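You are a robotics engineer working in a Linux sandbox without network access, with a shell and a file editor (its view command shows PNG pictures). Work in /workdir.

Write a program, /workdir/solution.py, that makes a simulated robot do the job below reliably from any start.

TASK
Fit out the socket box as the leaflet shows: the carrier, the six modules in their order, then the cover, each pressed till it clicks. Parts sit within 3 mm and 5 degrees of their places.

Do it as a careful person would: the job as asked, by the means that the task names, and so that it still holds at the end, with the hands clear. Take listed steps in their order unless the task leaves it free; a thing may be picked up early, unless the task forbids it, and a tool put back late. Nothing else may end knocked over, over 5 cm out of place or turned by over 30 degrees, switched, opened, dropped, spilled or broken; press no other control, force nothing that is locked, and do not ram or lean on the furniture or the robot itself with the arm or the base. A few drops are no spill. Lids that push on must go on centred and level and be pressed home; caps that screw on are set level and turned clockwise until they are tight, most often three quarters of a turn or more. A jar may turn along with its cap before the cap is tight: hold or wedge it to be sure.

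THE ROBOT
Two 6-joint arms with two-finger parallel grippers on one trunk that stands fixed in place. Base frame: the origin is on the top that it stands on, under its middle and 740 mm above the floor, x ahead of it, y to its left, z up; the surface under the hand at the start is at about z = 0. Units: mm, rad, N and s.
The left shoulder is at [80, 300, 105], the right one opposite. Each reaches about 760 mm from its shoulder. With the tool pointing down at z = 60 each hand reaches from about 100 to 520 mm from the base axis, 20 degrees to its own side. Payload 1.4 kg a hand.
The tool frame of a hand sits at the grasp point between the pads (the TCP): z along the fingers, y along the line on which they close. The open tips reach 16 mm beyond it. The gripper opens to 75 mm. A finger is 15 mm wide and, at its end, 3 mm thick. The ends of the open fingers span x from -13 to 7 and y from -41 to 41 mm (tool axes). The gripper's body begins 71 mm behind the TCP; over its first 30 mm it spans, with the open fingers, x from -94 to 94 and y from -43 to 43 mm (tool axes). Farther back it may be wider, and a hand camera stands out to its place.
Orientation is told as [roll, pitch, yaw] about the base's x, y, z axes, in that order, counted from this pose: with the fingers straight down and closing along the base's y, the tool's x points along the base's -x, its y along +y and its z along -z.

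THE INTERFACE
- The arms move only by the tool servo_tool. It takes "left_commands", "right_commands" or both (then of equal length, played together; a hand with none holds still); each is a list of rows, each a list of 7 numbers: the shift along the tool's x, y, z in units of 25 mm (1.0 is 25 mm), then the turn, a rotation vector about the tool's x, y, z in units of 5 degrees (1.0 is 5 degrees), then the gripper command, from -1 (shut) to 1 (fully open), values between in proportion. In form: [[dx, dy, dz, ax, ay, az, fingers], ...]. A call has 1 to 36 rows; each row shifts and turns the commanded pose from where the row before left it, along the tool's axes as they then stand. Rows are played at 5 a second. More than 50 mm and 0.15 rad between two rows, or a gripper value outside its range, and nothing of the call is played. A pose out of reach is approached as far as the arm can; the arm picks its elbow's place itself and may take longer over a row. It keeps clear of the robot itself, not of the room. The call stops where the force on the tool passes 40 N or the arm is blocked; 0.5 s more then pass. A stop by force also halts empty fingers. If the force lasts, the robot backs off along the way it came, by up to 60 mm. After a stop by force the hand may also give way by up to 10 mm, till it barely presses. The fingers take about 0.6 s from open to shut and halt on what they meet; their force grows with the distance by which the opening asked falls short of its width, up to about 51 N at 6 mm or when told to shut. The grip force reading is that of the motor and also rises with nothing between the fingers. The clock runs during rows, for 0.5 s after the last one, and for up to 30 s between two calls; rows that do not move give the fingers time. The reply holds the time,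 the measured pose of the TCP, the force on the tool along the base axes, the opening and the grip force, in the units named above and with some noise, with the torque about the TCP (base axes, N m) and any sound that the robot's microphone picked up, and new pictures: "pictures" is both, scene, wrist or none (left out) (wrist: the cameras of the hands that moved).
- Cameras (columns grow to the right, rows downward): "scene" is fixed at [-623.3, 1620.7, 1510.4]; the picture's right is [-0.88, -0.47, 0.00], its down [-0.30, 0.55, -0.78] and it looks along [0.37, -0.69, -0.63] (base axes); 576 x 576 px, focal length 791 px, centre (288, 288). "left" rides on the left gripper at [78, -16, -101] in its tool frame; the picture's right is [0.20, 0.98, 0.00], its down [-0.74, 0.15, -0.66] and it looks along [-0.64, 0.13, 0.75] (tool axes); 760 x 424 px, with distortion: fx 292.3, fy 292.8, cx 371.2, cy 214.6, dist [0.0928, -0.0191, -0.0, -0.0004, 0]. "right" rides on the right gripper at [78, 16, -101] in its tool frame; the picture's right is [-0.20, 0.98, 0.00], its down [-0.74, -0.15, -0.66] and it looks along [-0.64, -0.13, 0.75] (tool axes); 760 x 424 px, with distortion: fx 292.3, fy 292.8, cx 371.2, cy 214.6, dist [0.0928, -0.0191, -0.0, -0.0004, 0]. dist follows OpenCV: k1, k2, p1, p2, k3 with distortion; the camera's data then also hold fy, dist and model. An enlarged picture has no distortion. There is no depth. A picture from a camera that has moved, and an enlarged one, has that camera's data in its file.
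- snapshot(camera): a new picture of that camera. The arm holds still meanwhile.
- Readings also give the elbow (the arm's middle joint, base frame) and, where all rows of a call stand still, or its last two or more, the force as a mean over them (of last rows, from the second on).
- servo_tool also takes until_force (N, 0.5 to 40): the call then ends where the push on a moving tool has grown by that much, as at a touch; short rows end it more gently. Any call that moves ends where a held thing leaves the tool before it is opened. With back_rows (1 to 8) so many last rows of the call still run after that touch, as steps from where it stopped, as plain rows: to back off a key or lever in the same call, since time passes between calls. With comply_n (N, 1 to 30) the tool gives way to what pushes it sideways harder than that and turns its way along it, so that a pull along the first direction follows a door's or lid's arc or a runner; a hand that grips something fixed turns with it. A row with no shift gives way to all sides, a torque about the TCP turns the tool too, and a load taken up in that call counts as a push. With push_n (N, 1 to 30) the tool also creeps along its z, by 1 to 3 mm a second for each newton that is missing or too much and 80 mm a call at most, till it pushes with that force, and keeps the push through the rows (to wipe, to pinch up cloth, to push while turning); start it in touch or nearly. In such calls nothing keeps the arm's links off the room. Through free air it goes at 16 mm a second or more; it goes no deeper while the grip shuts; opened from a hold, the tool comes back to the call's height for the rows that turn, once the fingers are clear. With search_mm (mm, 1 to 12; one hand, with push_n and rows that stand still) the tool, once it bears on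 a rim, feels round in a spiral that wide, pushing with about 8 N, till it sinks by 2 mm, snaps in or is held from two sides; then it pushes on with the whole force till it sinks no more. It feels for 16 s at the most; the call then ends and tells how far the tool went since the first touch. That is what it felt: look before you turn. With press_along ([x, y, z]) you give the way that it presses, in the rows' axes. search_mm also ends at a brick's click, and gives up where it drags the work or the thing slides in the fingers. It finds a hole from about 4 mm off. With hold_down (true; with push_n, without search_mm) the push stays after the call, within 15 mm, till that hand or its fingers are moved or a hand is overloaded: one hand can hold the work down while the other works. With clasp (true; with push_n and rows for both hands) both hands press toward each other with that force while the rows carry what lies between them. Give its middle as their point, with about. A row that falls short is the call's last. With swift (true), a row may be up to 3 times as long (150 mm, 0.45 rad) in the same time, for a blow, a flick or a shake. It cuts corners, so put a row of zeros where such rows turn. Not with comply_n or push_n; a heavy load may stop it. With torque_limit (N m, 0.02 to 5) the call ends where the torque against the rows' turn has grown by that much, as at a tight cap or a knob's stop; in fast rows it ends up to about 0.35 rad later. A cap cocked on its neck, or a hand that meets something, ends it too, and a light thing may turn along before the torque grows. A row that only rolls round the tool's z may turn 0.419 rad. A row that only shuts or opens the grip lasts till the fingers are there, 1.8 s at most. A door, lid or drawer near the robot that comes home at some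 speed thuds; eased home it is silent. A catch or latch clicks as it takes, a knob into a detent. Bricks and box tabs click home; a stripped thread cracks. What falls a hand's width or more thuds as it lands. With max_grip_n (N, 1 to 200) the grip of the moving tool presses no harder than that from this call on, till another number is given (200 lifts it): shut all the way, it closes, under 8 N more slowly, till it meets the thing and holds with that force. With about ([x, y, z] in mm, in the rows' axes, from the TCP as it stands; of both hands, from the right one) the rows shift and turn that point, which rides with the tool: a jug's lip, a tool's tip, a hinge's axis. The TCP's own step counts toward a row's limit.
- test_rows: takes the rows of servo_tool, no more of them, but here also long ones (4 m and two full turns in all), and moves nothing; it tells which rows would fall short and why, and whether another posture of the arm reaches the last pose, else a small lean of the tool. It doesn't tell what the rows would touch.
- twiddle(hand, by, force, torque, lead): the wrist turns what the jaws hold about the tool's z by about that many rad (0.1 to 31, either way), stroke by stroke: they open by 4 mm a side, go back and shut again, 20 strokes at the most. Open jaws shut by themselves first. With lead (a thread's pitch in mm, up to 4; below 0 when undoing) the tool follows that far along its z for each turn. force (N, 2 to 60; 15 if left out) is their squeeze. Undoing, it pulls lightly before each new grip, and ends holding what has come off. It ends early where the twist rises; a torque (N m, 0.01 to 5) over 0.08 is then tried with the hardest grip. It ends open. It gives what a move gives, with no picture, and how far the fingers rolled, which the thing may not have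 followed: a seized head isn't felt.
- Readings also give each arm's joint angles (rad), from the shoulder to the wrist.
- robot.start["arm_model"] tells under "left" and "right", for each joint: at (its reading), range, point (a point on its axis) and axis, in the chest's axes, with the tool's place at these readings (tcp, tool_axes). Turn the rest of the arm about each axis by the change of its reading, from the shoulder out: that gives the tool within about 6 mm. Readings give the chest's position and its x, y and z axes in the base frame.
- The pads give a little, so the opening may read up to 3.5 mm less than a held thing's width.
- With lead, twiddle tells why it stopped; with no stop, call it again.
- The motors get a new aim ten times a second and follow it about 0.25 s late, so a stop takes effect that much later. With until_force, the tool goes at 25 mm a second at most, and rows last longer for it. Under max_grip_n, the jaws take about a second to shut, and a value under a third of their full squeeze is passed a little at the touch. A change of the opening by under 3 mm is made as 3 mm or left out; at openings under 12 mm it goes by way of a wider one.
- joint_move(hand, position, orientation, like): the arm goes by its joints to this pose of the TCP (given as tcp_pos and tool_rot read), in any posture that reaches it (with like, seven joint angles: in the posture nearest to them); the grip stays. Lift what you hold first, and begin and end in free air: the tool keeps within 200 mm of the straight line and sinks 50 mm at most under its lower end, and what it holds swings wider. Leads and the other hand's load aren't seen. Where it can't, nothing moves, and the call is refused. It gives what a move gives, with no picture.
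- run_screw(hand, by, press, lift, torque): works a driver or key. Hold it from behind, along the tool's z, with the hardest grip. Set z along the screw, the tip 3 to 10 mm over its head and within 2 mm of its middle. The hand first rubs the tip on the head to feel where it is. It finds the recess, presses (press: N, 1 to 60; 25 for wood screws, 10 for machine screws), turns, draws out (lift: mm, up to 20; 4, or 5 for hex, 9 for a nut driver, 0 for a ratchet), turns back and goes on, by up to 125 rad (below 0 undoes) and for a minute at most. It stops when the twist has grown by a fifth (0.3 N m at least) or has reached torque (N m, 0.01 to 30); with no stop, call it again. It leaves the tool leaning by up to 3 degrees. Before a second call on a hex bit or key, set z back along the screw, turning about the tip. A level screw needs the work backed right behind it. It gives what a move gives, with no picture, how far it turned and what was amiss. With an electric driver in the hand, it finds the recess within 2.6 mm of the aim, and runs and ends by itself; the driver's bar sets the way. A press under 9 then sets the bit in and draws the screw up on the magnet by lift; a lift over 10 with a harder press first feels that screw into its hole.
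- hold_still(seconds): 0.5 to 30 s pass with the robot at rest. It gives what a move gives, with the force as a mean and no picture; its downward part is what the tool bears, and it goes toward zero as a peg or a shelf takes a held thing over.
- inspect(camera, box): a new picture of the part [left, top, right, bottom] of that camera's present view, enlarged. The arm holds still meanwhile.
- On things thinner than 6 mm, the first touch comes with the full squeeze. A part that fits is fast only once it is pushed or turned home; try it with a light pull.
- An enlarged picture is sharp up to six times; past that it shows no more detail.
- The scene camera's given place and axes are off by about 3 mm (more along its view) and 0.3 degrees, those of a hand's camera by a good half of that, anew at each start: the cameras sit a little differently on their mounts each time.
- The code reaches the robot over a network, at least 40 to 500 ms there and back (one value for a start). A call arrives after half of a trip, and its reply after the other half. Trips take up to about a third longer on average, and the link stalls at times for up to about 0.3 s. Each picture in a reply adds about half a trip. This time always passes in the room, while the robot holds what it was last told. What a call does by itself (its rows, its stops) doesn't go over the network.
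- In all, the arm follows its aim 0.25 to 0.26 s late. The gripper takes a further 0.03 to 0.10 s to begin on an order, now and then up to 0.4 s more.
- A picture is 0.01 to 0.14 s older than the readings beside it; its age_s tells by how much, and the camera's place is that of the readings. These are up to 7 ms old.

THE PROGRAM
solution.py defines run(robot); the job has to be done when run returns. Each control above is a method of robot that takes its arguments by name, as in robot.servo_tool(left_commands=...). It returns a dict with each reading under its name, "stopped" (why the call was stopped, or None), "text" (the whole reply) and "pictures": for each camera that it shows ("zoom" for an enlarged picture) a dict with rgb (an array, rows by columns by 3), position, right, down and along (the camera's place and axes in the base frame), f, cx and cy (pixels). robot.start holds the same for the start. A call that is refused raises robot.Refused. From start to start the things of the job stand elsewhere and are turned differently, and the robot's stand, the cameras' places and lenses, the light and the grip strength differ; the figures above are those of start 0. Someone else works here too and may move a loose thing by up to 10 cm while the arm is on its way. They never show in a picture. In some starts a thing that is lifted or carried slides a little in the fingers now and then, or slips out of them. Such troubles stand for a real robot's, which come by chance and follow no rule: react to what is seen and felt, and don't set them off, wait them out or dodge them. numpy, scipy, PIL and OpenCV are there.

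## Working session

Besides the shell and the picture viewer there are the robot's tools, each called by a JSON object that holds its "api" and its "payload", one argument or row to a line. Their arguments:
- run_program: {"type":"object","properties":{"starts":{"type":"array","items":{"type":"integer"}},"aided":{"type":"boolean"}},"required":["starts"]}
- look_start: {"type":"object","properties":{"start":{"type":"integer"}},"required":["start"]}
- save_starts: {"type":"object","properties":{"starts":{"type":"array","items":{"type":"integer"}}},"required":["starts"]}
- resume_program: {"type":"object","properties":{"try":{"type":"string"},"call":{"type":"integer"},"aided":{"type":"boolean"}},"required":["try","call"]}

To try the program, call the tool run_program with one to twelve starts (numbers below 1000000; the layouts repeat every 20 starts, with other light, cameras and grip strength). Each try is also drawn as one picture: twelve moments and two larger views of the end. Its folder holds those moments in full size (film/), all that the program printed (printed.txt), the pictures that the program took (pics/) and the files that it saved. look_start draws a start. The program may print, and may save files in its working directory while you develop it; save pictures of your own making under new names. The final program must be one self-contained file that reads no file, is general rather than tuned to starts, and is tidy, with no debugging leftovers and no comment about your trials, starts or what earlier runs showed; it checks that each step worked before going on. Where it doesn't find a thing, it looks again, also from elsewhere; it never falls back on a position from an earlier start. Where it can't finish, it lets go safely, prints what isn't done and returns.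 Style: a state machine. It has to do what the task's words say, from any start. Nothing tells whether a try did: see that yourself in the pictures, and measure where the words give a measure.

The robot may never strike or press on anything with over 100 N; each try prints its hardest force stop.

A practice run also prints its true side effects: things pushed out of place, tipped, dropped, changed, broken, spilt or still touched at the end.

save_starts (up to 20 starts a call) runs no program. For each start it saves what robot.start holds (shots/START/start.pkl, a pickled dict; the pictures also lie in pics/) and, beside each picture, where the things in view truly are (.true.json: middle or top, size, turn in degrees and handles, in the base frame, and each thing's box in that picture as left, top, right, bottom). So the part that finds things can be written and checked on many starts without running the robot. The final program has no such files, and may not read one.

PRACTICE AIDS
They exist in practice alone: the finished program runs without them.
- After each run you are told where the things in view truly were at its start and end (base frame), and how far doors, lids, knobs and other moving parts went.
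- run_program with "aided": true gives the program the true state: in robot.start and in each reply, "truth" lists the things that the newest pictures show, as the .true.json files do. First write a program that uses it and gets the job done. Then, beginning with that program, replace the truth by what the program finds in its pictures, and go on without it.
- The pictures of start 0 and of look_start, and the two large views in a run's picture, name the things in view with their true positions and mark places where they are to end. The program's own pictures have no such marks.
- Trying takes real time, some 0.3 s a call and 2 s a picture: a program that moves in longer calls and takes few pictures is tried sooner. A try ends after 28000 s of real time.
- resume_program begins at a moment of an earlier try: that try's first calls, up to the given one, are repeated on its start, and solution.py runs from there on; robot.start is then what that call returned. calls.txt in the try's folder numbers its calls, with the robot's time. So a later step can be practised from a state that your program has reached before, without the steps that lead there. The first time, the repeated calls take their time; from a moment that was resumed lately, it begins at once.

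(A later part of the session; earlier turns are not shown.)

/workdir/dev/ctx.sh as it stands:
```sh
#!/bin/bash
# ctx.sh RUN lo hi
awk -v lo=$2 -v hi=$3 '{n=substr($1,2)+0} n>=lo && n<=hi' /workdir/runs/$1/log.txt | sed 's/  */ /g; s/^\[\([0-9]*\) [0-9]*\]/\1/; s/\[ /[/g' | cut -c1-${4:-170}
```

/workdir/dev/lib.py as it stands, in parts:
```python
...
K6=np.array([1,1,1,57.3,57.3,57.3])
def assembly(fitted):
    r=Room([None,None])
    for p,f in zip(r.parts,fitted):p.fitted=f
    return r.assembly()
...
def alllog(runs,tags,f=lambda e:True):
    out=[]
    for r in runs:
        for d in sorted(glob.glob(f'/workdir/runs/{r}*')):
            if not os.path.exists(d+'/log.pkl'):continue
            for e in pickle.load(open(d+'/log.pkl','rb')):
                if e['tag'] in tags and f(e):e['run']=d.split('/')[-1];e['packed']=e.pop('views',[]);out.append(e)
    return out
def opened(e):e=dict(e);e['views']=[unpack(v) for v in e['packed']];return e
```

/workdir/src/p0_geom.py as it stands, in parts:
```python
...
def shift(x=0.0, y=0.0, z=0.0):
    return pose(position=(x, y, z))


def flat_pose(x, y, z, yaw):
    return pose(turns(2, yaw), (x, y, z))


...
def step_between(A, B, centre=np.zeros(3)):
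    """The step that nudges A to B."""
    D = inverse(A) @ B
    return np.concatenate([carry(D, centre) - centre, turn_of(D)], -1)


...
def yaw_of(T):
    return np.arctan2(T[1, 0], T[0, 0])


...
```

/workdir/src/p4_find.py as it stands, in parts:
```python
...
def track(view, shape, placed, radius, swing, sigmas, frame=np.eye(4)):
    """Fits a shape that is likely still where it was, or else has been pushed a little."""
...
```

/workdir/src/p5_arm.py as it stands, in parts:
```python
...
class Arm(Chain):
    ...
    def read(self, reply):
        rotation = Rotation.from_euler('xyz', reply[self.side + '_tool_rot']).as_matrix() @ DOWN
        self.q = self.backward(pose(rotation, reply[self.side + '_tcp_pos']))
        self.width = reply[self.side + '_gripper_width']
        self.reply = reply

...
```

View /workdir/pics/a.png

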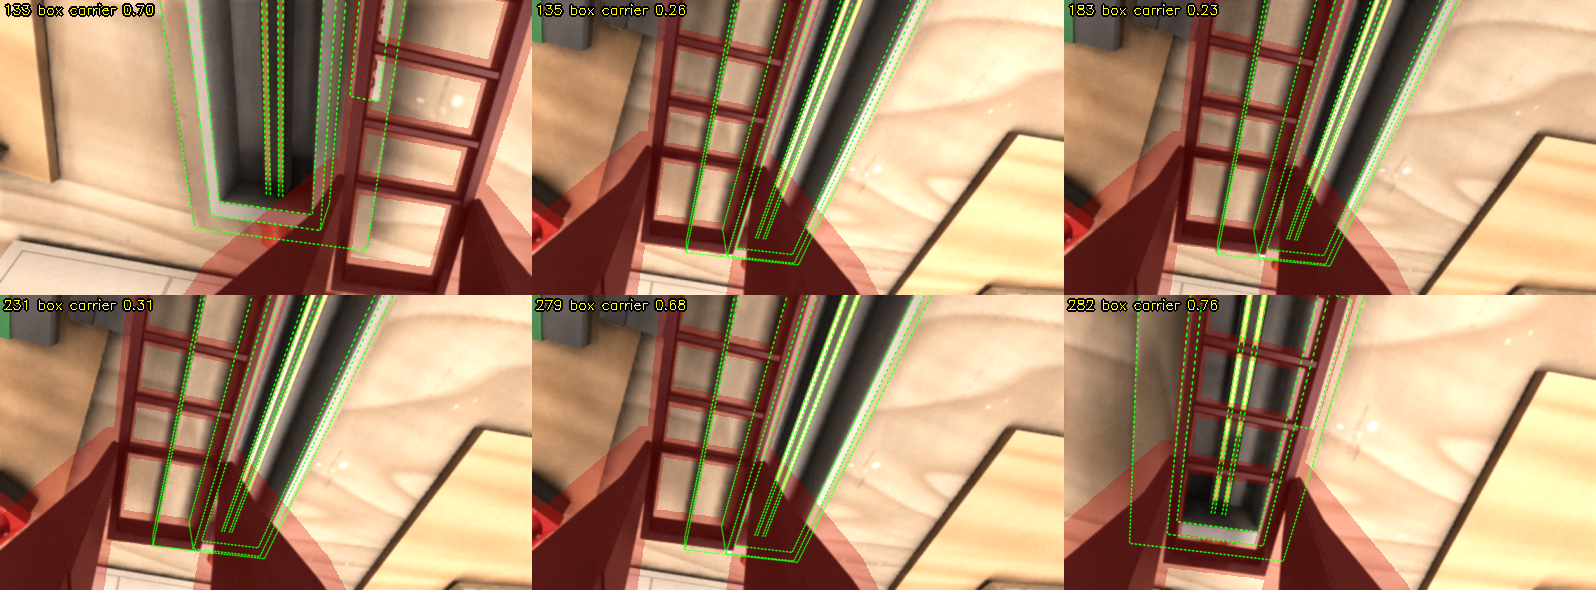

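```bash
cd /workdir && cat > dev/t2.py <<'E'
exec(open('/workdir/dev/lib.py').read())
L=alllog(['019','020','021'],['box'],lambda e:e['m']<0.62 and 'tool' in e)
for e in L:
    e=opened(e);v=e['views'][0];shape=assembly(e['fitted']);g=e['guess'];job=None
    level=flat_pose(*g[:2,3],g[2,3],yaw_of(g))
    r=[track(v,shape,level@shift(y=dy),0,0,(.4,2,1,.002,.002,.01),level) for dy in(0,-3,3,-6,6)]
    print(e['run'],e['n'],e['part'],f"{e['m']:.2f}",' '.join(f'{f.edges:.2f}/{f.seen:.2f}' for f in r),step_between(g,max(r,key=lambda f:f.edges).pose)*K6)
E
python3 dev/t2.py; dev/ctx.sh 021_start12 100 900 130 | grep -v -E "^[0-9]+ (pushed|study|box|over|==|hold|down|grip)" | head -150
```

```text
019_start1 389 yellow charger 0.61 0.61/0.35 0.43/0.35 0.41/0.34 0.36/0.36 0.35/0.34 [ 0.35 -0.2   0.03  0.03  0.01  0.14]
019_start1 394 yellow charger 0.59 0.60/0.35 0.37/0.36 0.59/0.35 0.38/0.36 0.40/0.36 [ 0.03  0.57  0.57 -0.06  0.04 -0.07]
019_start1 409 yellow charger 0.57 0.58/0.36 0.37/0.34 0.58/0.36 0.39/0.35 0.33/0.37 [-0.05  0.3  -0.17 -0.08  0.04 -0.1 ]
019_start1 449 green pilot light 0.62 0.63/0.42 0.37/0.41 0.63/0.42 0.41/0.43 0.39/0.43 [-0.39  0.22  1.47 -0.16  0.07  0.12]
019_start1 460 green pilot light 0.62 0.64/0.43 0.37/0.42 0.63/0.43 0.36/0.42 0.40/0.44 [ 0.41  1.77 -1.16 -0.19  0.07 -0.06]
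019_start1 574 blue dimmer 0.61 0.64/0.47 0.64/0.47 0.37/0.48 0.37/0.48 0.29/0.48 [-0.39 -1.99  0.35 -0.19  0.05  0.25]
019_start1 580 blue dimmer 0.61 0.63/0.48 0.38/0.47 0.65/0.49 0.37/0.48 0.39/0.49 [-0.08  0.07  0.87 -0.18  0.13  0.13]
019_start1 587 blue dimmer 0.59 0.66/0.50 0.37/0.47 0.66/0.50 0.38/0.48 0.39/0.51 [ 0.16  0.57 -0.66 -0.23  0.12 -0.07]
019_start1 616 red socket 0.58 0.63/0.40 0.63/0.40 0.35/0.39 0.38/0.40 0.30/0.41 [-0.53 -1.78 -0.1  -0.01  0.19  0.21]
019_start1 619 red socket 0.55 0.62/0.41 0.37/0.41 0.62/0.41 0.37/0.41 0.34/0.42 [-0.02  0.57  0.44 -0.11  0.11  0.02]
019_start1 626 red socket 0.53 0.61/0.43 0.46/0.43 0.61/0.43 0.38/0.43 0.32/0.46 [-0.41  0.31  0.41 -0.11  0.2   0.03]
019_start1 654 cover 0.61 0.59/0.46 0.60/0.46 0.57/0.46 0.35/0.47 0.27/0.45 [ 1.27 -0.18 -0.66  0.03 -0.07 -0.2 ]
019_start1 656 cover 0.56 0.58/0.48 0.55/0.50 0.58/0.48 0.34/0.46 0.34/0.53 [-0.81  0.7  -0.69  0.06 -0.03  0.26]
019_start1 659 cover 0.53 0.57/0.47 0.57/0.47 0.45/0.49 0.39/0.46 0.36/0.54 [-0.52 -0.43  0.91 -0.06  0.02  0.39]
019_start1 667 cover 0.46 0.54/0.34 0.55/0.34 0.42/0.36 0.36/0.41 0.35/0.42 [-0.59 -0.45  1.71 -0.04 -0.12 -0.15]
019_start1 707 cover 0.57 0.52/0.66 0.52/0.66 0.35/0.66 0.31/0.65 0.29/0.66 [ 1.09 -1.9   2.36 -0.1   0.07  0.18]
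019_start1 718 cover 0.56 0.61/0.50 0.60/0.50 0.60/0.50 0.35/0.46 0.36/0.56 [-1.01  0.03 -0.55  0.03  0.02  0.25]
019_start1 724 cover 0.57 0.61/0.46 0.60/0.46 0.60/0.46 0.40/0.46 0.34/0.56 [-0.26 -0.15  0.75 -0.05  0.08  0.03]
019_start1 727 cover 0.49 0.56/0.32 0.56/0.32 0.50/0.32 0.38/0.41 0.40/0.42 [-0.22 -0.26  0.77 -0.02  0.02  0.23]
019_start3 491 cover 0.49 0.63/0.34 0.40/0.42 0.63/0.34 0.33/0.45 0.33/0.43 [0.92 1.23 0.75 0.03 0.09 0.38]
019_start4 286 white socket 0.62 0.63/0.42 0.62/0.42 0.42/0.39 0.43/0.44 0.40/0.40 [ 0.21 -0.67  0.6   0.   -0.11 -0.16]
019_start4 332 black rocker 0.61 0.62/0.40 0.62/0.40 0.36/0.40 0.39/0.43 0.35/0.41 [-0.4  -2.31  1.98 -0.13 -0.01 -0.19]
019_start4 338 black rocker 0.61 0.62/0.46 0.62/0.46 0.43/0.42 0.40/0.48 0.43/0.43 [-0.13 -1.29  0.29 -0.11 -0.04 -0.15]
019_start4 369 black rocker 0.54 0.56/0.41 0.35/0.42 0.35/0.40 0.31/0.43 0.34/0.41 [-0.54 -0.07 -0.4  -0.05  0.05 -0.08]
019_start4 372 black rocker 0.55 0.56/0.42 0.56/0.42 0.35/0.40 0.36/0.43 0.36/0.40 [-0.17 -1.66  1.87 -0.02  0.06 -0.13]
019_start4 381 black rocker 0.58 0.59/0.45 0.37/0.48 0.59/0.45 0.34/0.49 0.35/0.45 [ 0.32  1.58 -0.22 -0.06 -0.03  0.14]
019_start4 421 black rocker 0.62 0.62/0.61 0.43/0.61 0.48/0.60 0.37/0.60 0.44/0.58 [-0.12  0.18 -0.66 -0.11  0.01  0.04]
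019_start4 456 yellow charger 0.58 0.55/0.37 0.43/0.36 0.36/0.37 0.35/0.38 0.39/0.37 [ 0.07 -0.16 -0.16 -0.07  0.1  -0.06]
019_start4 460 yellow charger 0.55 0.52/0.35 0.44/0.35 0.37/0.36 0.35/0.37 0.38/0.37 [ 0.23 -0.11  0.61 -0.04 -0.12 -0.15]
019_start4 465 yellow charger 0.59 0.57/0.34 0.32/0.36 0.41/0.34 0.36/0.36 0.36/0.36 [ 0.28  0.49 -0.57 -0.04  0.04  0.19]
019_start4 478 yellow charger 0.55 0.52/0.35 0.45/0.34 0.35/0.35 0.34/0.36 0.38/0.37 [-0.37 -0.43  0.01 -0.   -0.07 -0.07]
019_start4 483 yellow charger 0.55 0.53/0.35 0.38/0.35 0.38/0.35 0.33/0.37 0.37/0.36 [-0.14  0.23 -0.86 -0.01  0.04  0.05]
019_start4 488 yellow charger 0.58 0.57/0.35 0.53/0.35 0.36/0.34 0.28/0.36 0.34/0.35 [ 0.36 -0.79  2.27 -0.06 -0.07 -0.09]
019_start4 535 green pilot light 0.59 0.57/0.35 0.34/0.35 0.57/0.35 0.32/0.35 0.35/0.35 [-0.34  0.87 -1.57 -0.02  0.04  0.01]
019_start4 539 green pilot light 0.57 0.56/0.35 0.43/0.35 0.33/0.35 0.35/0.35 0.35/0.36 [-0.02 -0.66  2.3  -0.11 -0.05 -0.11]
019_start4 544 green pilot light 0.52 0.50/0.36 0.50/0.36 0.36/0.36 0.36/0.36 0.35/0.36 [-0.48 -1.11 -0.4  -0.04 -0.04 -0.13]
019_start4 724 cover 0.57 0.50/0.48 0.43/0.51 0.39/0.47 0.30/0.51 0.39/0.43 [-0.27  0.33 -0.41  0.08  0.07 -0.13]
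019_start4 726 cover 0.54 0.61/0.57 0.44/0.59 0.39/0.60 0.39/0.50 0.38/0.45 [ 0.92 -0.82  1.   -0.02 -0.03  0.3 ]
019_start4 748 cover 0.44 0.59/0.40 0.39/0.42 0.59/0.40 0.36/0.45 0.43/0.43 [-0.12  1.93 -1.12  0.09 -0.04 -0.47]
019_start4 788 cover 0.59 0.61/0.64 0.39/0.65 0.61/0.64 0.35/0.65 0.39/0.62 [-0.45  1.69  1.06 -0.01 -0.11  0.17]
019_start4 792 cover 0.56 0.57/0.95 0.39/0.94 0.58/0.95 0.32/0.94 0.43/0.95 [ 0.79  1.46 -0.26 -0.02 -0.1   0.14]
019_start4 796 cover 0.56 0.60/0.50 0.59/0.48 0.33/0.46 0.37/0.51 0.38/0.43 [-0.22 -1.26 -1.11  0.18  0.05 -0.23]
019_start4 798 cover 0.54 0.51/0.55 0.51/0.54 0.43/0.55 0.30/0.47 0.32/0.52 [ 0.87 -0.08  1.26 -0.1  -0.07  0.29]
019_start4 800 cover 0.54 0.63/0.54 0.60/0.52 0.58/0.55 0.38/0.48 0.40/0.50 [ 1.18  0.02  0.24  0.01 -0.06 -0.05]
019_start4 815 cover 0.40 0.57/0.40 0.42/0.46 0.57/0.40 0.37/0.45 0.43/0.43 [ 0.15  1.76  0.42 -0.   -0.03 -0.35]
019_start4 854 cover 0.58 0.59/0.66 0.39/0.67 0.59/0.66 0.35/0.68 0.40/0.64 [-0.72  1.77  0.76 -0.11 -0.14  0.17]
019_start4 858 cover 0.58 0.58/0.90 0.34/0.91 0.58/0.90 0.30/0.92 0.39/0.90 [ 0.86  1.42  0.71  0.05 -0.11  0.05]
019_start4 862 cover 0.58 0.57/0.47 0.58/0.47 0.36/0.44 0.32/0.50 0.36/0.42 [-0.46 -1.23 -1.03 -0.09  0.04 -0.12]
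019_start4 864 cover 0.53 0.51/0.51 0.49/0.51 0.43/0.55 0.31/0.48 0.31/0.54 [ 0.86 -0.46  1.6   0.07 -0.12  0.18]
019_start4 882 cover 0.36 0.55/0.41 0.38/0.41 0.57/0.41 0.37/0.45 0.44/0.43 [ 0.92  1.97 -0.11  0.08  0.02 -0.33]
019_start4 921 cover 0.56 0.40/0.68 0.35/0.69 0.52/0.68 0.29/0.72 0.35/0.68 [-1.78  2.17  0.5  -0.12  0.07 -0.13]
019_start4 926 cover 0.55 0.49/0.87 0.30/0.86 0.30/0.90 0.32/0.84 0.29/0.91 [ 1.3  -0.28  1.53  0.03  0.11  0.59]
019_start4 931 cover 0.59 0.60/0.48 0.60/0.48 0.43/0.47 0.31/0.52 0.40/0.43 [-0.33 -0.46 -0.84 -0.1  -0.03 -0.37]
019_start4 933 cover 0.53 0.50/0.51 0.49/0.50 0.51/0.52 0.32/0.47 0.29/0.56 [ 0.08  0.54  2.6   0.1   0.03 -0.38]
019_start4 939 cover 0.55 0.65/0.55 0.43/0.50 0.60/0.55 0.38/0.48 0.42/0.49 [ 0.99  0.53 -0.36 -0.01 -0.04  0.21]
019_start4 954 cover 0.32 0.52/0.40 0.41/0.39 0.58/0.41 0.36/0.45 0.43/0.44 [ 0.8   2.02  0.16  0.14  0.04 -0.47]
019_start4 993 cover 0.56 0.41/0.68 0.36/0.68 0.59/0.68 0.29/0.67 0.40/0.68 [-0.35  2.33  0.73 -0.17 -0.3   0.03]
019_start4 998 cover 0.59 0.60/0.98 0.37/0.98 0.33/0.98 0.34/0.94 0.32/0.98 [ 0.74  0.04  0.19  0.05 -0.11  0.18]
019_start4 1003 cover 0.57 0.57/0.48 0.58/0.48 0.43/0.46 0.30/0.52 0.39/0.43 [-0.44 -0.36 -0.02 -0.07  0.06 -0.08]
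019_start4 1005 cover 0.52 0.49/0.51 0.50/0.51 0.45/0.55 0.33/0.47 0.30/0.53 [ 0.57 -0.35  0.45  0.09 -0.11  0.31]
019_start4 1024 cover 0.40 0.57/0.40 0.39/0.45 0.57/0.40 0.37/0.45 0.43/0.43 [-0.1   2.3  -0.54  0.03 -0.08 -0.45]
019_start4 1063 cover 0.58 0.58/0.75 0.43/0.77 0.30/0.76 0.33/0.77 0.30/0.75 [-2.07  0.34  1.03  0.05  0.07 -0.18]
019_start4 1068 cover 0.62 0.48/0.99 0.34/0.99 0.27/0.99 0.27/0.99 0.23/0.99 [ 0.28 -0.31  0.99  0.07  0.01 -0.04]
019_start4 1073 cover 0.56 0.57/0.48 0.56/0.48 0.43/0.47 0.31/0.52 0.38/0.43 [-0.54 -0.06  0.01 -0.09  0.01 -0.27]
019_start4 1075 cover 0.50 0.49/0.50 0.47/0.49 0.43/0.50 0.33/0.47 0.29/0.59 [ 0.76 -0.21  1.37  0.12 -0.14  0.11]
019_start4 1078 cover 0.54 0.63/0.51 0.63/0.50 0.57/0.54 0.41/0.48 0.36/0.56 [ 0.85 -0.   -0.19 -0.06  0.01  0.03]
019_start4 1093 cover 0.42 0.56/0.40 0.39/0.44 0.57/0.40 0.38/0.45 0.42/0.43 [-0.25  2.16 -0.54 -0.03 -0.09 -0.5 ]
019_start5 364 yellow charger 0.62 0.62/0.38 0.38/0.38 0.36/0.37 0.32/0.39 0.33/0.38 [ 0.09  0.84  0.22  0.    0.06 -0.18]
019_start5 413 green pilot light 0.61 0.62/0.43 0.62/0.43 0.35/0.43 0.35/0.43 0.35/0.44 [-0.33 -1.42 -0.27 -0.12  0.06  0.18]
019_start5 415 green pilot light 0.61 0.62/0.43 0.35/0.43 0.40/0.43 0.32/0.43 0.30/0.43 [-0.08  0.02  0.04 -0.07  0.08 -0.08]
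019_start5 419 green pilot light 0.58 0.59/0.41 0.37/0.42 0.40/0.41 0.32/0.44 0.33/0.42 [-0.34 -0.02  0.19 -0.08  0.09 -0.06]
019_start5 500 blue dimmer 0.59 0.61/0.45 0.37/0.45 0.41/0.45 0.29/0.46 0.34/0.46 [-0.01  0.23  0.28 -0.09  0.13 -0.1 ]
019_start5 502 blue dimmer 0.59 0.61/0.44 0.35/0.45 0.41/0.44 0.30/0.46 0.28/0.45 [ 0.09  0.11  0.53 -0.08  0.12 -0.09]
019_start5 506 blue dimmer 0.56 0.61/0.46 0.38/0.47 0.44/0.47 0.29/0.50 0.30/0.47 [-0.5   0.18  0.41 -0.03  0.14 -0.12]
019_start5 553 red socket 0.53 0.58/0.38 0.59/0.38 0.44/0.38 0.33/0.39 0.31/0.38 [-0.39 -0.51  0.11 -0.08  0.09 -0.06]
019_start5 556 red socket 0.56 0.59/0.38 0.50/0.37 0.42/0.38 0.29/0.40 0.32/0.39 [ 0.57  0.49  0.42 -0.03  0.15 -0.15]
019_start5 562 red socket 0.47 0.56/0.40 0.48/0.40 0.48/0.40 0.32/0.43 0.34/0.41 [-0.06  0.55  0.52 -0.    0.07 -0.06]
019_start5 602 red socket 0.58 0.58/0.72 0.57/0.72 0.32/0.74 0.31/0.71 0.25/0.75 [ 1.93 -1.44 -0.38  0.02 -0.17  0.71]
019_start5 610 red socket 0.54 0.59/0.37 0.51/0.37 0.43/0.38 0.31/0.39 0.33/0.38 [-0.8   0.06  0.9  -0.08  0.12 -0.06]
019_start5 613 red socket 0.56 0.60/0.38 0.43/0.36 0.42/0.38 0.29/0.38 0.31/0.38 [ 0.3   0.56  0.46 -0.    0.22 -0.1 ]
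019_start5 619 red socket 0.48 0.56/0.39 0.56/0.39 0.50/0.38 0.37/0.39 0.32/0.40 [-0.88 -0.95  1.14  0.04 -0.02  0.09]
019_start5 666 red socket 0.52 0.58/0.38 0.45/0.37 0.45/0.38 0.31/0.40 0.34/0.38 [-0.5   0.2   1.02 -0.1   0.1   0.04]
019_start5 668 red socket 0.52 0.58/0.38 0.58/0.38 0.46/0.38 0.30/0.40 0.33/0.38 [-0.16  0.03  0.68 -0.07  0.21 -0.07]
019_start5 671 red socket 0.51 0.57/0.40 0.57/0.41 0.49/0.40 0.32/0.43 0.32/0.41 [-0.48 -0.7   0.85 -0.04  0.07  0.1 ]
019_start5 702 cover 0.53 0.53/0.46 0.45/0.48 0.53/0.45 0.31/0.55 0.35/0.47 [-0.06  1.12  0.16  0.03  0.05 -0.09]
019_start5 704 cover 0.52 0.53/0.46 0.52/0.48 0.51/0.45 0.32/0.55 0.35/0.47 [-0.04  0.06  0.05  0.03  0.03  0.09]
019_start5 719 cover 0.51 0.56/0.29 0.54/0.32 0.55/0.30 0.40/0.38 0.35/0.39 [ 0.29 -0.55  0.28 -0.04  0.07  0.39]
019_start6 600 cover 0.56 0.75/0.56 0.45/0.49 0.75/0.56 0.44/0.47 0.47/0.58 [ 0.41  2.36  0.69  0.03 -0.02  0.29]
019_start7 215 carrier 0.57 0.72/0.22 0.31/0.27 0.72/0.22 0.39/0.30 0.28/0.23 [ 0.51  1.24  1.73 -0.05  0.04  0.41]
020_start10 194 carrier 0.60 0.65/0.27 0.44/0.28 0.63/0.28 0.39/0.30 0.28/0.25 [ 0.21  0.43  1.59 -0.11  0.05  0.14]
020_start10 208 carrier 0.59 0.62/0.23 0.38/0.25 0.32/0.20 0.29/0.27 0.33/0.27 [ 0.03 -0.2   0.4  -0.14  0.01 -0.  ]
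020_start10 411 black rocker 0.62 0.62/0.43 0.40/0.42 0.56/0.43 0.43/0.43 0.35/0.45 [ 0.54  0.41  0.68 -0.08  0.05  0.17]
020_start10 414 black rocker 0.61 0.61/0.42 0.41/0.42 0.61/0.42 0.43/0.43 0.36/0.45 [ 0.48  0.72  0.35 -0.11  0.06  0.14]
020_start10 417 black rocker 0.60 0.61/0.42 0.41/0.42 0.46/0.41 0.42/0.43 0.35/0.44 [-0.04 -0.05 -0.65 -0.07  0.03  0.03]
020_start10 671 cover 0.48 0.63/0.51 0.39/0.44 0.63/0.51 0.40/0.46 0.36/0.56 [ 1.02  0.67  1.01 -0.11  0.11  0.09]
020_start10 675 cover 0.46 0.63/0.51 0.63/0.51 0.59/0.51 0.41/0.46 0.43/0.49 [ 0.98 -0.42  0.28 -0.02  0.05  0.02]
020_start10 684 cover 0.45 0.64/0.32 0.61/0.32 0.64/0.32 0.41/0.41 0.45/0.41 [ 0.57 -0.09  0.5  -0.13  0.1   0.05]
020_start4 352 white socket 0.60 0.61/0.40 0.41/0.41 0.61/0.40 0.32/0.44 0.40/0.39 [ 0.27  1.3   0.23  0.04 -0.1   0.16]
020_start4 356 white socket 0.60 0.61/0.40 0.41/0.41 0.61/0.40 0.40/0.42 0.39/0.39 [ 0.22  0.87 -0.13  0.04 -0.11  0.13]
020_start4 425 black rocker 0.62 0.62/0.44 0.62/0.44 0.43/0.42 0.41/0.44 0.42/0.42 [ 0.36 -0.79  0.88 -0.11 -0.02 -0.  ]
020_start4 761 cover 0.52 0.54/0.50 0.54/0.50 0.45/0.52 0.35/0.47 0.32/0.57 [ 0.97 -0.67  0.86 -0.09 -0.06  0.07]
020_start8 530 green pilot light 0.60 0.63/0.45 0.45/0.44 0.36/0.45 0.38/0.46 0.31/0.47 [ 0.31 -0.69 -0.1  -0.2   0.13  0.11]
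020_start8 533 green pilot light 0.61 0.63/0.44 0.45/0.44 0.34/0.45 0.38/0.46 0.30/0.46 [ 0.   -0.28  0.41 -0.18  0.12  0.07]
020_start8 537 green pilot light 0.62 0.63/0.44 0.40/0.44 0.36/0.45 0.39/0.45 0.29/0.46 [-0.4  -0.03 -0.34 -0.15  0.07  0.12]
020_start8 542 green pilot light 0.62 0.63/0.44 0.41/0.44 0.33/0.45 0.38/0.45 0.31/0.46 [-0.22 -0.08  0.09 -0.11  0.08 -0.03]
020_start8 545 green pilot light 0.60 0.62/0.44 0.36/0.45 0.55/0.45 0.38/0.45 0.32/0.46 [ 0.04  0.33 -0.31 -0.15  0.08 -0.03]
020_start8 548 green pilot light 0.60 0.63/0.45 0.35/0.44 0.53/0.44 0.39/0.45 0.32/0.46 [ 0.04  0.2  -0.02 -0.2   0.1  -0.01]
020_start8 625 blue dimmer 0.61 0.63/0.49 0.43/0.48 0.37/0.49 0.37/0.49 0.30/0.51 [ 0.01 -0.05 -0.83 -0.12  0.07  0.08]
020_start8 649 blue dimmer 0.61 0.63/0.49 0.34/0.49 0.63/0.48 0.38/0.50 0.33/0.51 [-0.28  0.46  0.47 -0.11  0.13 -0.11]
020_start8 653 blue dimmer 0.61 0.63/0.48 0.41/0.48 0.38/0.49 0.36/0.49 0.31/0.51 [-0.19 -0.02  0.9  -0.03  0.18 -0.01]
020_start8 655 blue dimmer 0.61 0.61/0.48 0.45/0.48 0.34/0.49 0.35/0.49 0.31/0.51 [-0.56 -0.55 -0.59 -0.17  0.09  0.04]
020_start8 705 red socket 0.61 0.61/0.42 0.43/0.42 0.60/0.42 0.25/0.42 0.27/0.41 [-1.37  0.58  1.08  0.01  0.15 -0.28]
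020_start8 713 red socket 0.61 0.62/0.43 0.62/0.43 0.62/0.43 0.34/0.42 0.33/0.44 [ 0.14 -0.37  0.48 -0.22  0.01 -0.07]
020_start8 718 red socket 0.59 0.60/0.42 0.45/0.41 0.61/0.42 0.33/0.41 0.33/0.43 [-0.75  0.91  0.2   0.    0.13 -0.13]
020_start8 721 red socket 0.60 0.61/0.42 0.52/0.41 0.61/0.42 0.34/0.41 0.33/0.43 [-0.51  0.58 -0.6   0.01  0.13  0.01]
020_start8 726 red socket 0.60 0.61/0.42 0.41/0.42 0.61/0.42 0.34/0.42 0.34/0.43 [-0.08  1.1  -0.39 -0.    0.15 -0.09]
020_start8 730 red socket 0.60 0.61/0.42 0.61/0.41 0.52/0.40 0.32/0.42 0.30/0.46 [ 0.19 -0.67 -0.19  0.01  0.09  0.05]
020_start8 732 red socket 0.61 0.62/0.41 0.62/0.41 0.36/0.41 0.40/0.42 0.28/0.45 [ 0.12 -1.38 -0.15  0.02  0.08  0.18]
020_start8 763 cover 0.51 0.51/0.49 0.41/0.50 0.42/0.48 0.29/0.58 0.34/0.47 [-0.46  0.57  1.35  0.05  0.12  0.05]
020_start8 766 cover 0.61 0.62/0.50 0.49/0.55 0.45/0.49 0.36/0.54 0.37/0.47 [ 0.37  0.28 -0.65  0.14 -0.   -0.11]
020_start8 775 cover 0.56 0.57/0.33 0.57/0.33 0.40/0.36 0.35/0.40 0.32/0.44 [-0.43 -0.49  1.26 -0.03 -0.06  0.2 ]
020_start9 330 black rocker 0.62 0.66/0.34 0.43/0.35 0.37/0.36 0.42/0.35 0.37/0.36 [-0.3  -0.16  1.06 -0.03  0.02 -0.08]
020_start9 344 black rocker 0.62 0.62/0.34 0.42/0.35 0.62/0.34 0.36/0.35 0.37/0.35 [ 0.62  1.3   0.08 -0.    0.04 -0.07]
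020_start9 358 black rocker 0.62 0.64/0.35 0.48/0.35 0.37/0.36 0.41/0.35 0.34/0.36 [ 0.16 -0.33 -0.02 -0.03  0.03 -0.13]
020_start9 360 black rocker 0.56 0.64/0.34 0.64/0.34 0.36/0.35 0.43/0.35 0.33/0.35 [-0.01 -0.95  0.64 -0.05 -0.01  0.01]
020_start9 495 yellow charger 0.58 0.59/0.37 0.47/0.38 0.41/0.37 0.37/0.38 0.33/0.37 [-0.26 -0.72  1.95 -0.08 -0.04 -0.13]
020_start9 497 yellow charger 0.59 0.60/0.37 0.38/0.38 0.39/0.37 0.40/0.38 0.36/0.37 [ 0.24 -0.05  0.35 -0.04 -0.01 -0.08]
< truncated lines 128-211 >
021_start13 754 yellow charger 0.61 0.61/0.39 0.37/0.38 0.39/0.40 0.41/0.39 0.37/0.40 [-0.1   0.01 -0.36 -0.04 -0.05 -0.01]
021_start13 761 yellow charger 0.61 0.60/0.39 0.38/0.38 0.59/0.38 0.39/0.38 0.41/0.41 [0.34 0.33 0.11 0.01 0.02 0.01]
021_start13 769 yellow charger 0.61 0.61/0.39 0.38/0.39 0.42/0.39 0.40/0.39 0.41/0.40 [-0.34  0.19  0.51  0.04  0.01 -0.09]
021_start13 772 yellow charger 0.62 0.61/0.39 0.37/0.38 0.38/0.39 0.41/0.38 0.35/0.40 [ 0.04 -0.21  0.07  0.01 -0.01  0.07]
021_start13 780 yellow charger 0.61 0.61/0.38 0.38/0.38 0.61/0.38 0.40/0.38 0.44/0.39 [-0.23  0.91 -0.23  0.05 -0.04 -0.09]
021_start13 782 yellow charger 0.61 0.61/0.38 0.38/0.38 0.53/0.39 0.40/0.38 0.42/0.39 [ 0.27  0.43 -0.3  -0.01 -0.03 -0.  ]
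021_start13 909 blue dimmer 0.61 0.61/0.50 0.37/0.50 0.38/0.50 0.36/0.50 0.32/0.52 [ 0.19  0.54 -1.5   0.08 -0.01 -0.07]
021_start13 941 red socket 0.61 0.61/0.43 0.35/0.42 0.61/0.43 0.34/0.43 0.36/0.46 [ 0.2   2.15  0.13  0.03 -0.04 -0.09]
021_start13 946 red socket 0.62 0.61/0.40 0.48/0.41 0.62/0.40 0.36/0.40 0.34/0.46 [-1.01  0.27  0.55 -0.07  0.07 -0.11]
021_start13 950 red socket 0.60 0.60/0.41 0.60/0.41 0.45/0.41 0.36/0.42 0.32/0.47 [-0.18 -0.5  -0.07  0.02  0.05 -0.07]
021_start13 976 cover 0.53 0.54/0.41 0.52/0.41 0.36/0.43 0.31/0.36 0.28/0.47 [-0.74 -0.36 -1.08 -0.09 -0.    0.19]
021_start14 335 yellow charger 0.61 0.61/0.62 0.38/0.62 0.37/0.61 0.39/0.62 0.43/0.60 [ 0.34 -0.85 -2.39  0.05  0.31 -0.11]
021_start15 815 red socket 0.60 0.60/0.43 0.59/0.43 0.37/0.43 0.35/0.43 0.33/0.43 [-1.21 -1.1  -0.28 -0.02 -0.01  0.03]
021_start15 818 red socket 0.59 0.58/0.44 0.36/0.43 0.59/0.44 0.27/0.43 0.32/0.43 [-1.69  1.07  0.38  0.07  0.05 -0.04]
021_start15 823 red socket 0.62 0.62/0.43 0.62/0.43 0.61/0.43 0.35/0.43 0.36/0.44 [ 0.59 -0.7   0.57 -0.14  0.01  0.04]
021_start15 828 red socket 0.62 0.61/0.43 0.63/0.43 0.61/0.43 0.37/0.44 0.38/0.42 [ 1.39 -0.11  0.05 -0.17 -0.09  0.03]
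021_start15 858 cover 0.58 0.69/0.43 0.69/0.42 0.41/0.44 0.40/0.38 0.30/0.46 [-1.26 -0.29  0.24  0.13 -0.06  0.1 ]
021_start16 761 cover 0.53 0.64/0.42 0.41/0.39 0.64/0.42 0.32/0.38 0.33/0.47 [ 0.99  1.26  0.13 -0.09  0.02  0.14]
021_start17 149 carrier 0.59 0.59/0.17 0.38/0.16 0.59/0.17 0.38/0.18 0.26/0.19 [ 0.12  0.53 -0.33 -0.   -0.06  0.04]
021_start17 153 carrier 0.59 0.59/0.18 0.54/0.18 0.31/0.17 0.34/0.17 0.31/0.24 [ 0.29 -0.55  0.36 -0.   -0.01 -0.03]
021_start17 159 carrier 0.61 0.61/0.18 0.46/0.19 0.26/0.18 0.38/0.20 0.26/0.20 [ 0.21  0.18 -0.02  0.02 -0.02  0.05]
021_start17 162 carrier 0.60 0.60/0.18 0.45/0.19 0.32/0.19 0.29/0.17 0.29/0.23 [ 0.22 -0.01 -0.3   0.02  0.02 -0.13]
021_start17 165 carrier 0.60 0.60/0.18 0.44/0.18 0.31/0.18 0.31/0.18 0.29/0.23 [ 0.23 -0.08 -0.19  0.   -0.01 -0.06]
021_start17 168 carrier 0.60 0.60/0.18 0.46/0.20 0.31/0.18 0.34/0.16 0.28/0.23 [ 0.08 -0.28 -0.24 -0.01 -0.01 -0.04]
021_start17 180 carrier 0.50 0.50/0.22 0.39/0.24 0.50/0.21 0.27/0.28 0.22/0.24 [-0.08  0.43  0.76  0.01  0.03  0.12]
021_start17 195 carrier 0.56 0.56/0.25 0.53/0.25 0.56/0.25 0.36/0.30 0.23/0.26 [-0.07 -0.02 -0.28 -0.01 -0.   -0.07]
021_start17 211 carrier 0.52 0.51/0.21 0.35/0.23 0.51/0.21 0.27/0.26 0.19/0.23 [-0.02  0.39 -0.07  0.01  0.02  0.01]
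021_start17 452 black rocker 0.61 0.61/0.56 0.61/0.56 0.39/0.54 0.31/0.56 0.29/0.53 [-0.08 -1.73 -0.17 -0.06 -0.06  0.25]
021_start17 459 black rocker 0.59 0.59/0.42 0.39/0.41 0.41/0.42 0.38/0.41 0.29/0.43 [-0.48  0.04 -0.13  0.05 -0.04  0.04]
021_start17 466 black rocker 0.56 0.56/0.45 0.39/0.43 0.39/0.45 0.40/0.43 0.32/0.47 [ 0.23 -0.18 -0.37  0.05  0.01 -0.03]
021_start17 471 black rocker 0.58 0.58/0.46 0.39/0.43 0.41/0.45 0.42/0.43 0.33/0.47 [ 0.19 -0.02  0.18 -0.04  0.05 -0.01]
021_start17 474 black rocker 0.57 0.57/0.46 0.39/0.42 0.57/0.46 0.42/0.43 0.33/0.47 [-0.17  0.25 -0.22 -0.08  0.03  0.03]
021_start17 478 black rocker 0.57 0.57/0.45 0.38/0.44 0.42/0.46 0.41/0.44 0.34/0.48 [-0.02 -0.15  0.04  0.08  0.02 -0.01]
021_start17 482 black rocker 0.58 0.58/0.46 0.40/0.44 0.45/0.46 0.42/0.44 0.34/0.48 [ 0.19 -0.05  1.03 -0.16  0.05  0.02]
021_start17 486 black rocker 0.57 0.57/0.45 0.39/0.44 0.43/0.46 0.41/0.44 0.34/0.48 [-0.23 -0.06  0.24 -0.03  0.02 -0.01]
021_start17 576 yellow charger 0.62 0.63/0.38 0.41/0.38 0.33/0.39 0.40/0.39 0.29/0.40 [ 0.11 -0.4   0.24 -0.11  0.    0.14]
021_start17 592 yellow charger 0.62 0.62/0.38 0.39/0.38 0.36/0.39 0.40/0.39 0.35/0.40 [-0.03  0.    0.42  0.01  0.01 -0.02]
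021_start17 1109 cover 0.62 0.62/0.36 0.44/0.32 0.55/0.36 0.41/0.36 0.38/0.46 [-0.25  0.    0.01 -0.04  0.14 -0.08]
021_start17 1115 cover 0.59 0.60/0.33 0.57/0.33 0.59/0.33 0.37/0.37 0.33/0.41 [-0.59 -0.03 -0.14  0.04  0.    0.16]
021_start17 1118 cover 0.61 0.61/0.35 0.42/0.33 0.59/0.36 0.41/0.36 0.31/0.42 [-0.34  0.14  0.78 -0.06  0.06  0.06]
021_start17 1121 cover 0.61 0.61/0.34 0.61/0.34 0.43/0.39 0.41/0.36 0.41/0.39 [-0.34 -0.71  0.12  0.04  0.05 -0.  ]
021_start17 1125 cover 0.61 0.61/0.34 0.43/0.32 0.61/0.36 0.41/0.36 0.32/0.41 [-0.23  0.08  0.42  0.03  0.01 -0.  ]
021_start17 1129 cover 0.61 0.61/0.34 0.41/0.34 0.61/0.35 0.41/0.36 0.41/0.39 [-0.22  0.45  0.36  0.04  0.01  0.05]
021_start19 387 black rocker 0.59 0.59/0.39 0.39/0.39 0.59/0.39 0.36/0.38 0.36/0.38 [ 0.62  0.39  0.21  0.12  0.06 -0.25]
021_start19 390 black rocker 0.59 0.59/0.36 0.35/0.36 0.37/0.36 0.35/0.35 0.35/0.37 [ 0.01  0.46  0.18 -0.13 -0.05  0.25]
021_start19 407 black rocker 0.61 0.61/0.35 0.34/0.35 0.38/0.34 0.40/0.35 0.37/0.34 [ 0.31 -0.21  0.13 -0.03  0.05  0.03]
021_start19 413 black rocker 0.61 0.61/0.35 0.37/0.35 0.34/0.35 0.33/0.36 0.39/0.35 [-0.08  0.14  0.53 -0.03  0.    0.  ]
021_start19 524 yellow charger 0.58 0.59/0.47 0.58/0.47 0.34/0.47 0.36/0.47 0.35/0.46 [-0.   -0.24 -0.61  0.1   0.06 -0.39]
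021_start19 539 yellow charger 0.59 0.59/0.38 0.34/0.39 0.35/0.38 0.33/0.39 0.35/0.39 [-0.23 -0.01  0.59  0.    0.01 -0.12]
021_start19 543 yellow charger 0.61 0.61/0.38 0.34/0.38 0.32/0.38 0.32/0.40 0.37/0.38 [-0.09  0.    0.24  0.   -0.04  0.11]
021_start19 1409 green pilot light 0.60 0.60/0.54 0.36/0.54 0.51/0.55 0.36/0.54 0.35/0.53 [-0.19  0.1  -0.83 -0.06  0.03 -0.39]
021_start19 1412 green pilot light 0.60 0.60/0.43 0.35/0.41 0.34/0.42 0.31/0.44 0.35/0.43 [0.1  0.17 0.7  0.06 0.03 0.36]
021_start19 1419 green pilot light 0.62 0.61/0.41 0.61/0.41 0.34/0.41 0.36/0.43 0.37/0.42 [-0.01 -0.75  0.49  0.1  -0.02  0.22]
021_start19 1434 green pilot light 0.58 0.58/0.41 0.34/0.43 0.37/0.41 0.27/0.44 0.32/0.41 [ 0.24  0.28 -0.7  -0.14  0.06 -0.22]
021_start19 1449 green pilot light 0.58 0.59/0.42 0.32/0.42 0.37/0.42 0.27/0.44 0.34/0.41 [-0.07  0.37  0.3   0.03 -0.05 -0.05]
021_start19 1463 green pilot light 0.58 0.58/0.42 0.34/0.42 0.37/0.41 0.31/0.44 0.32/0.42 [-0.    0.21  0.75  0.02  0.   -0.04]
021_start19 1468 green pilot light 0.58 0.58/0.43 0.37/0.43 0.36/0.42 0.37/0.45 0.36/0.42 [-0.01 -0.55 -0.52 -0.05  0.03  0.09]
021_start19 1470 green pilot light 0.59 0.59/0.43 0.59/0.43 0.38/0.42 0.36/0.45 0.37/0.42 [-0.27 -1.31  0.14 -0.05 -0.05  0.15]
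021_start19 1472 green pilot light 0.58 0.58/0.43 0.36/0.42 0.36/0.42 0.30/0.45 0.32/0.42 [-0.12 -0.2  -0.03  0.06 -0.01  0.05]
122 leaflet [-3.5 -3.3 0. ] yaw 0.1
122 coverboard [2.1 2.9 -0.5] yaw 179.7
122 moduleboard [2. -3. -0.5] yaw -179.5
122 missing []
122 left [-0.5 0.1 -0.3 -0. 2. 1.8] [-0.7 0.7 -0.5 0. 0. 0. ] [0.3 -1.9 -2.9 0. -0.6 -0. ]
122 right [0.3 -0. 0.2 3.4 -1.4 0.8] [-1.2 1.4 -0.8 -0. 0.1 -0. ] [15.8 -0.8 -4.5 -0.4 -0.5 0. ]
122 CHOICE carrier left cost 3.1 lean 10 tool tilt 16 seat 1.3175226029876859
125 watch carrier 0.72 [0.3 -0.1 0.3 0.7 -0. 0.1] [0.6 2.4 0.7] tilt 10/11 yaw -0
128 watch carrier 0.69 [-1.7 -0.1 0.5 -1. -0.2 -0.2] [0.9 0.6 1.1] tilt 11/11 yaw -0
180 lowered False [-0.7 -0.3 -0. 0.2 0.3 -0.1] F [2.7, -0.5, 3.6] w 51.0
186 lowered False [-0.3 -0.5 -1.1 -0.1 -0.5 -0.3] F [1.6, 0.9, 4.1] w 51.0
190 watch carrier 0.69 [0.3 -0.1 1.1 0.4 -0.1 -0.3] [-1.4 0.5 1.2] tilt 0/0 yaw -0
190 verify [0.1 -0.1 1.6 0.3 -0. -0.2]
200 TEXT None heard: snap
204 CHOICE white socket right cost 6.4 lean 40 tool tilt 18 seat inf
209 watch white 0.58 [-0.4 2.2 0.3 -0.4 -0.3 0.2] [1. -0.9 -1.3] tilt 22/22 yaw -0
212 watch white 0.53 [0. -0.6 -0.1 0.4 -0.1 0.6] [1.1 -1.4 -1.5] tilt 21/22 yaw 0
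218 carry inf 5.838379846594187
226 watch white 0.57 [1. -0.6 0.8 -0.7 -1.3 -0.4] [0.5 -1.2 -0.3] tilt 1/0 yaw 0
226 CHOICE white socket left cost 0.5 lean 10 tool tilt 9 seat 0.26808374708047444
231 watch white 0.66 [-0.6 2.3 1.1 0.3 1.6 0.5] [-1.8 -1.8 0.8] tilt 1/0 yaw 1
234 watch white 0.62 [0.8 -0.5 0.3 0.1 -0.6 0.1] [-1.3 -1. 1.1] tilt 0/0 yaw 1
259 lowered False [-0.2 -0.7 1. -0. 0. 0.2] F [2.8, -1.1, 3.1] w 44.2
261 TEXT None heard: snap
262 lowered True [0.2 -0.5 -0.2 -0.1 -0.1 0.2] F [-3.5, 1.4, 0.3] w 44.2
265 CHOICE black rocker left cost 12.9 lean 80 tool tilt 6 seat inf
268 watch black 0.78 [0.5 0.8 -0.2 -0.1 0.7 -0.1] [-1.2 -1.2 -0.6] tilt 86/85 yaw -2
271 watch black 0.77 [-0.3 -0.3 0.7 -0.1 -1. 0.1] [-0.6 -0.8 -0.3] tilt 85/85 yaw -0
280 carry inf 12.114182548802006
289 watch black 0.71 [0.2 -0.2 0.7 -0.2 -0.2 0.1] [1.3 1.7 1.1] tilt 85/85 yaw 1
289 CHOICE black rocker left cost 7.0 lean 40 tool tilt 45 seat inf
292 watch black 0.85 [-0.1 0.5 0.2 -0. 1.7 0.2] [1.8 1.5 1.2] tilt 86/85 yaw 5
295 watch black 0.82 [0. -1.2 -0.6 -0.1 0.1 -0. ] [0.6 2.1 1.1] tilt 86/85 yaw 5
303 carry inf 5.8453901318644155
311 watch black 0.81 [-0.4 -1.5 1.1 0.1 0.3 -0.5] [-0.1 0.8 -0.2] tilt 0/0 yaw -0
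311 CHOICE black rocker left cost 1.3 lean 0 tool tilt 0 seat 0.7175531526758653
314 watch black 0.71 [-0.3 0.3 0.4 0. -0.7 0.9] [-0.3 1.2 0.2] tilt 0/0 yaw 1
317 watch black 0.75 [-1.3 1.2 -0.1 0.1 -0.1 0.4] [-1.3 2.7 0.2] tilt 1/0 yaw 1
347 lowered False [-1.9 0.3 7. 0.3 0.3 0.1] F [5.4, -1.6, 9.9] w 44.0
353 lowered False [-1.6 -0.3 1.3 -0.1 0.2 0. ] F [-0.2, -0.7, 3.6] w 44.0
357 watch black 0.77 [-0.9 -0.1 1.6 0.1 -0.1 0. ] [0.2 0.5 -1.4] tilt 0/1 yaw 0
357 verify [-0.4 0. 1.2 0.1 -0.1 0. ]
362 TEXT None heard: snap
366 CHOICE yellow charger left cost 7.0 lean 40 tool tilt 29 seat inf
369 watch yellow 0.77 [-2.8 -0.6 2.5 0.1 0.7 -0.2] [-1.1 -1.8 2.1] tilt 69/68 yaw 0
372 watch yellow 0.62 [2.9 -2.5 0.2 1.6 -11.8 0.9] [0.9 0.5 -0.2] tilt 58/68 yaw 9
373 CHOICE yellow charger left cost 6.4 lean 10 tool tilt 48 seat inf
375 watch yellow 0.62 [-4.2 1.1 2.2 2.5 13.8 -0. ] [-0.4 -0.5 4.4] tilt 71/68 yaw 2
375 CHOICE yellow charger left cost 6.9 lean 40 tool tilt 31 seat inf
377 watch yellow 0.77 [2. -0.9 -1.1 -4.1 -2.2 -0.7] [0.8 -0.4 2.2] tilt 69/68 yaw 2
380 watch yellow 0.53 [-0.3 -0. 1. -0.1 -0.5 -0.1] [0.4 0.3 2.8] tilt 69/68 yaw 2
387 carry inf 5.802888531802377
396 watch yellow 0.75 [-2.5 -1.2 1.7 1.4 -0.5 0.2] [0.6 1.9 1.8] tilt 2/0 yaw 0
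396 CHOICE yellow charger left cost 1.3 lean 0 tool tilt 2 seat 0.7213404244569744
399 watch yellow 0.72 [0.8 0.6 0.4 -1.1 1.3 -0. ] [1.5 2.3 2.2] tilt 1/0 yaw 0
402 watch yellow 0.77 [-0.5 -0.3 -0.5 -0.1 0.1 0. ] [0.9 2.1 1.7] tilt 1/0 yaw 0
440 lowered False [-0.3 -0.2 6.5 0.4 0.3 -0.4] F [0.8, -1.0, 8.1] w 44.0
446 lowered False [0.1 -0.7 -0.5 -0. -0.2 -0.2] F [-2.2, -1.1, 4.3] w 44.0
450 watch yellow 0.76 [1.6 0.3 2.4 0.6 -0.1 -0.2] [-0.6 0.6 0.7] tilt 0/0 yaw 0
450 verify [0.5 0.7 2. 0.6 -0.1 -0. ]
458 TEXT None heard: snap
462 CHOICE green pilot light right cost 13.0 lean 100 tool tilt 15 seat inf
467 watch green 0.76 [0.6 2.6 0.5 -0.3 0.5 -0.4] [-0.2 0.3 -1.2] tilt 86/85 yaw -5
470 watch green 0.75 [-0.1 -1.8 -0.5 0.3 0.1 0.2] [0.9 -1.3 -1.2] tilt 86/85 yaw -4
479 carry inf 12.257457073794985
487 watch green 0.78 [1.3 0.9 0.4 0.1 0.8 -0.1] [-0.5 -2.8 -0.7] tilt 86/85 yaw -3
487 CHOICE green pilot light left cost 7.1 lean 40 tool tilt 46 seat inf
492 watch green 0.80 [-2. 0.5 0.4 0.1 0.3 0.4] [-1.1 -2.8 1.3] tilt 86/85 yaw 4
495 watch green 0.61 [-0.2 -1.8 1.1 -0.3 -0.4 0.2] [-0.1 -1. 1.5] tilt 86/85 yaw 7
502 carry 24.778600726043926 5.822636539373767
511 watch green 0.77 [-0.9 -2.2 -0.8 -1.2 0.3 -0.9] [-0.2 0.5 -1.6] tilt 1/0 yaw -0
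511 CHOICE green pilot light left cost 1.0 lean 0 tool tilt 1 seat 0.5803120618409555
514 watch green 0.70 [-0.5 0.3 1. 1.1 -1. 0.4] [-0.6 1. -0.6] tilt 0/0 yaw 0
517 watch green 0.72 [-0.7 1.1 0.2 0.1 -0. 0.2] [-0.9 2.2 -0.4] tilt 0/0 yaw 0
541 lowered False [-1.5 0.7 6.5 0.4 0.2 0.1] F [3.5, -1.7, 9.2] w 44.0
547 lowered False [-0.6 0.6 0.4 -0.1 0. -0.1] F [-1.9, 2.3, 2.5] w 44.0
551 watch green 0.76 [0.8 1.3 2.6 0.8 0.4 -0.5] [-0.5 0. 0.5] tilt 1/1 yaw -0
551 verify [0.2 0.8 2.4 0.8 0.5 -0.3]
558 TEXT None heard: snap
562 CHOICE blue dimmer left cost 7.6 lean 40 tool tilt 45 seat inf
565 watch blue 0.51 [-2.4 1.9 -0.9 0.1 0.7 0.1] [-2.8 -2.2 1.9] tilt 86/85 yaw 1
568 watch blue 0.18 [-3.7 -15.6 -25. -12.3 -2.5 2.5] [-0.6 -31.7 3.8] tilt 83/85 yaw 25
568 INTERRUPTED the blue dimmer is not where it was
609 CHOICE blue dimmer left cost 7.6 lean 40 tool tilt 46 seat inf
614 watch blue 0.47 [4.9 5.2 0.8 125.8 2.2 125.6] [-1.8 0.6 -6.1] tilt 176/85 yaw 3
614 CHOICE blue dimmer left cost 16.6 lean 130 tool tilt 46 seat inf
617 watch blue 0.36 [1.5 -1.3 -9.7 1.5 -89.9 2.4] [-1.8 -1.9 3.5] tilt 86/85 yaw -3
617 INTERRUPTED the blue dimmer is not where it was
657 CHOICE blue dimmer left cost 8.0 lean 40 tool tilt 46 seat inf
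662 watch blue 0.45 [-3.5 0.5 -1. 0.4 0.3 -0.4] [-2.2 -2.1 2.4] tilt 86/85 yaw -1
665 watch blue 0.18 [-3.8 -18.8 -27.3 -9.1 -1.9 3.3] [1.7 -35.1 4.3] tilt 84/85 yaw 31
665 INTERRUPTED the blue dimmer is not where it was
706 CHOICE blue dimmer left cost 8.0 lean 40 tool tilt 46 seat inf
711 watch blue 0.47 [4.7 4.4 1.2 126.2 0.3 125.4] [-2.5 -0.7 -6.5] tilt 176/85 yaw 2
711 CHOICE blue dimmer left cost 16.7 lean 130 tool tilt 46 seat inf
714 watch blue 0.45 [-0. -1.1 -9.4 1. -90.6 1.6] [-1.9 -1.6 2.9] tilt 86/85 yaw -3
714 CHOICE blue dimmer left cost 7.3 lean 40 tool tilt 46 seat inf
717 watch blue 0.58 [0.6 -1.7 1. -0.4 0.3 -0. ] [0.1 -1.5 2.4] tilt 86/85 yaw -3
720 watch blue 0.13 [-3.7 2.1 -34.9 6.3 -1.1 -1.1] [-17.7 -31.8 3.6] tilt 85/85 yaw -15
720 INTERRUPTED the blue dimmer is not where it was
760 CHOICE blue dimmer left cost 8.0 lean 40 tool tilt 46 seat inf
765 watch blue 0.36 [-4. 1.5 1. 0.2 0.1 -0.2] [-2.5 -2.2 2.4] tilt 86/85 yaw 0
765 INTERRUPTED the blue dimmer is not where it was
806 CHOICE blue dimmer left cost 7.9 lean 40 tool tilt 45 seat inf
811 watch blue 0.46 [4.7 2.9 -0.1 126.5 2.5 123.9] [-2.2 -0.7 -6.6] tilt 176/85 yaw 4
811 CHOICE blue dimmer left cost 16.7 lean 130 tool tilt 47 seat inf
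814 watch blue 0.36 [-1.1 -0.9 -10.3 1.6 -90.8 3.3] [-1.4 -0.5 3.8] tilt 86/85 yaw 1
814 INTERRUPTED the blue dimmer is not where it was
854 CHOICE blue dimmer left cost 7.8 lean 40 tool tilt 46 seat inf
859 watch blue 0.47 [4.7 4. -0.3 125.5 2.6 124.6] [-1.9 -0.2 -6.2] tilt 176/85 yaw 4
859 CHOICE blue dimmer left cost 16.6 lean 130 tool tilt 46 seat inf
862 watch blue 0.40 [1.1 -1. -9.2 1.8 -90. 3.1] [-2. -2.2 2.9] tilt 86/85 yaw -4
862 INTERRUPTED the blue dimmer is not where it was
```

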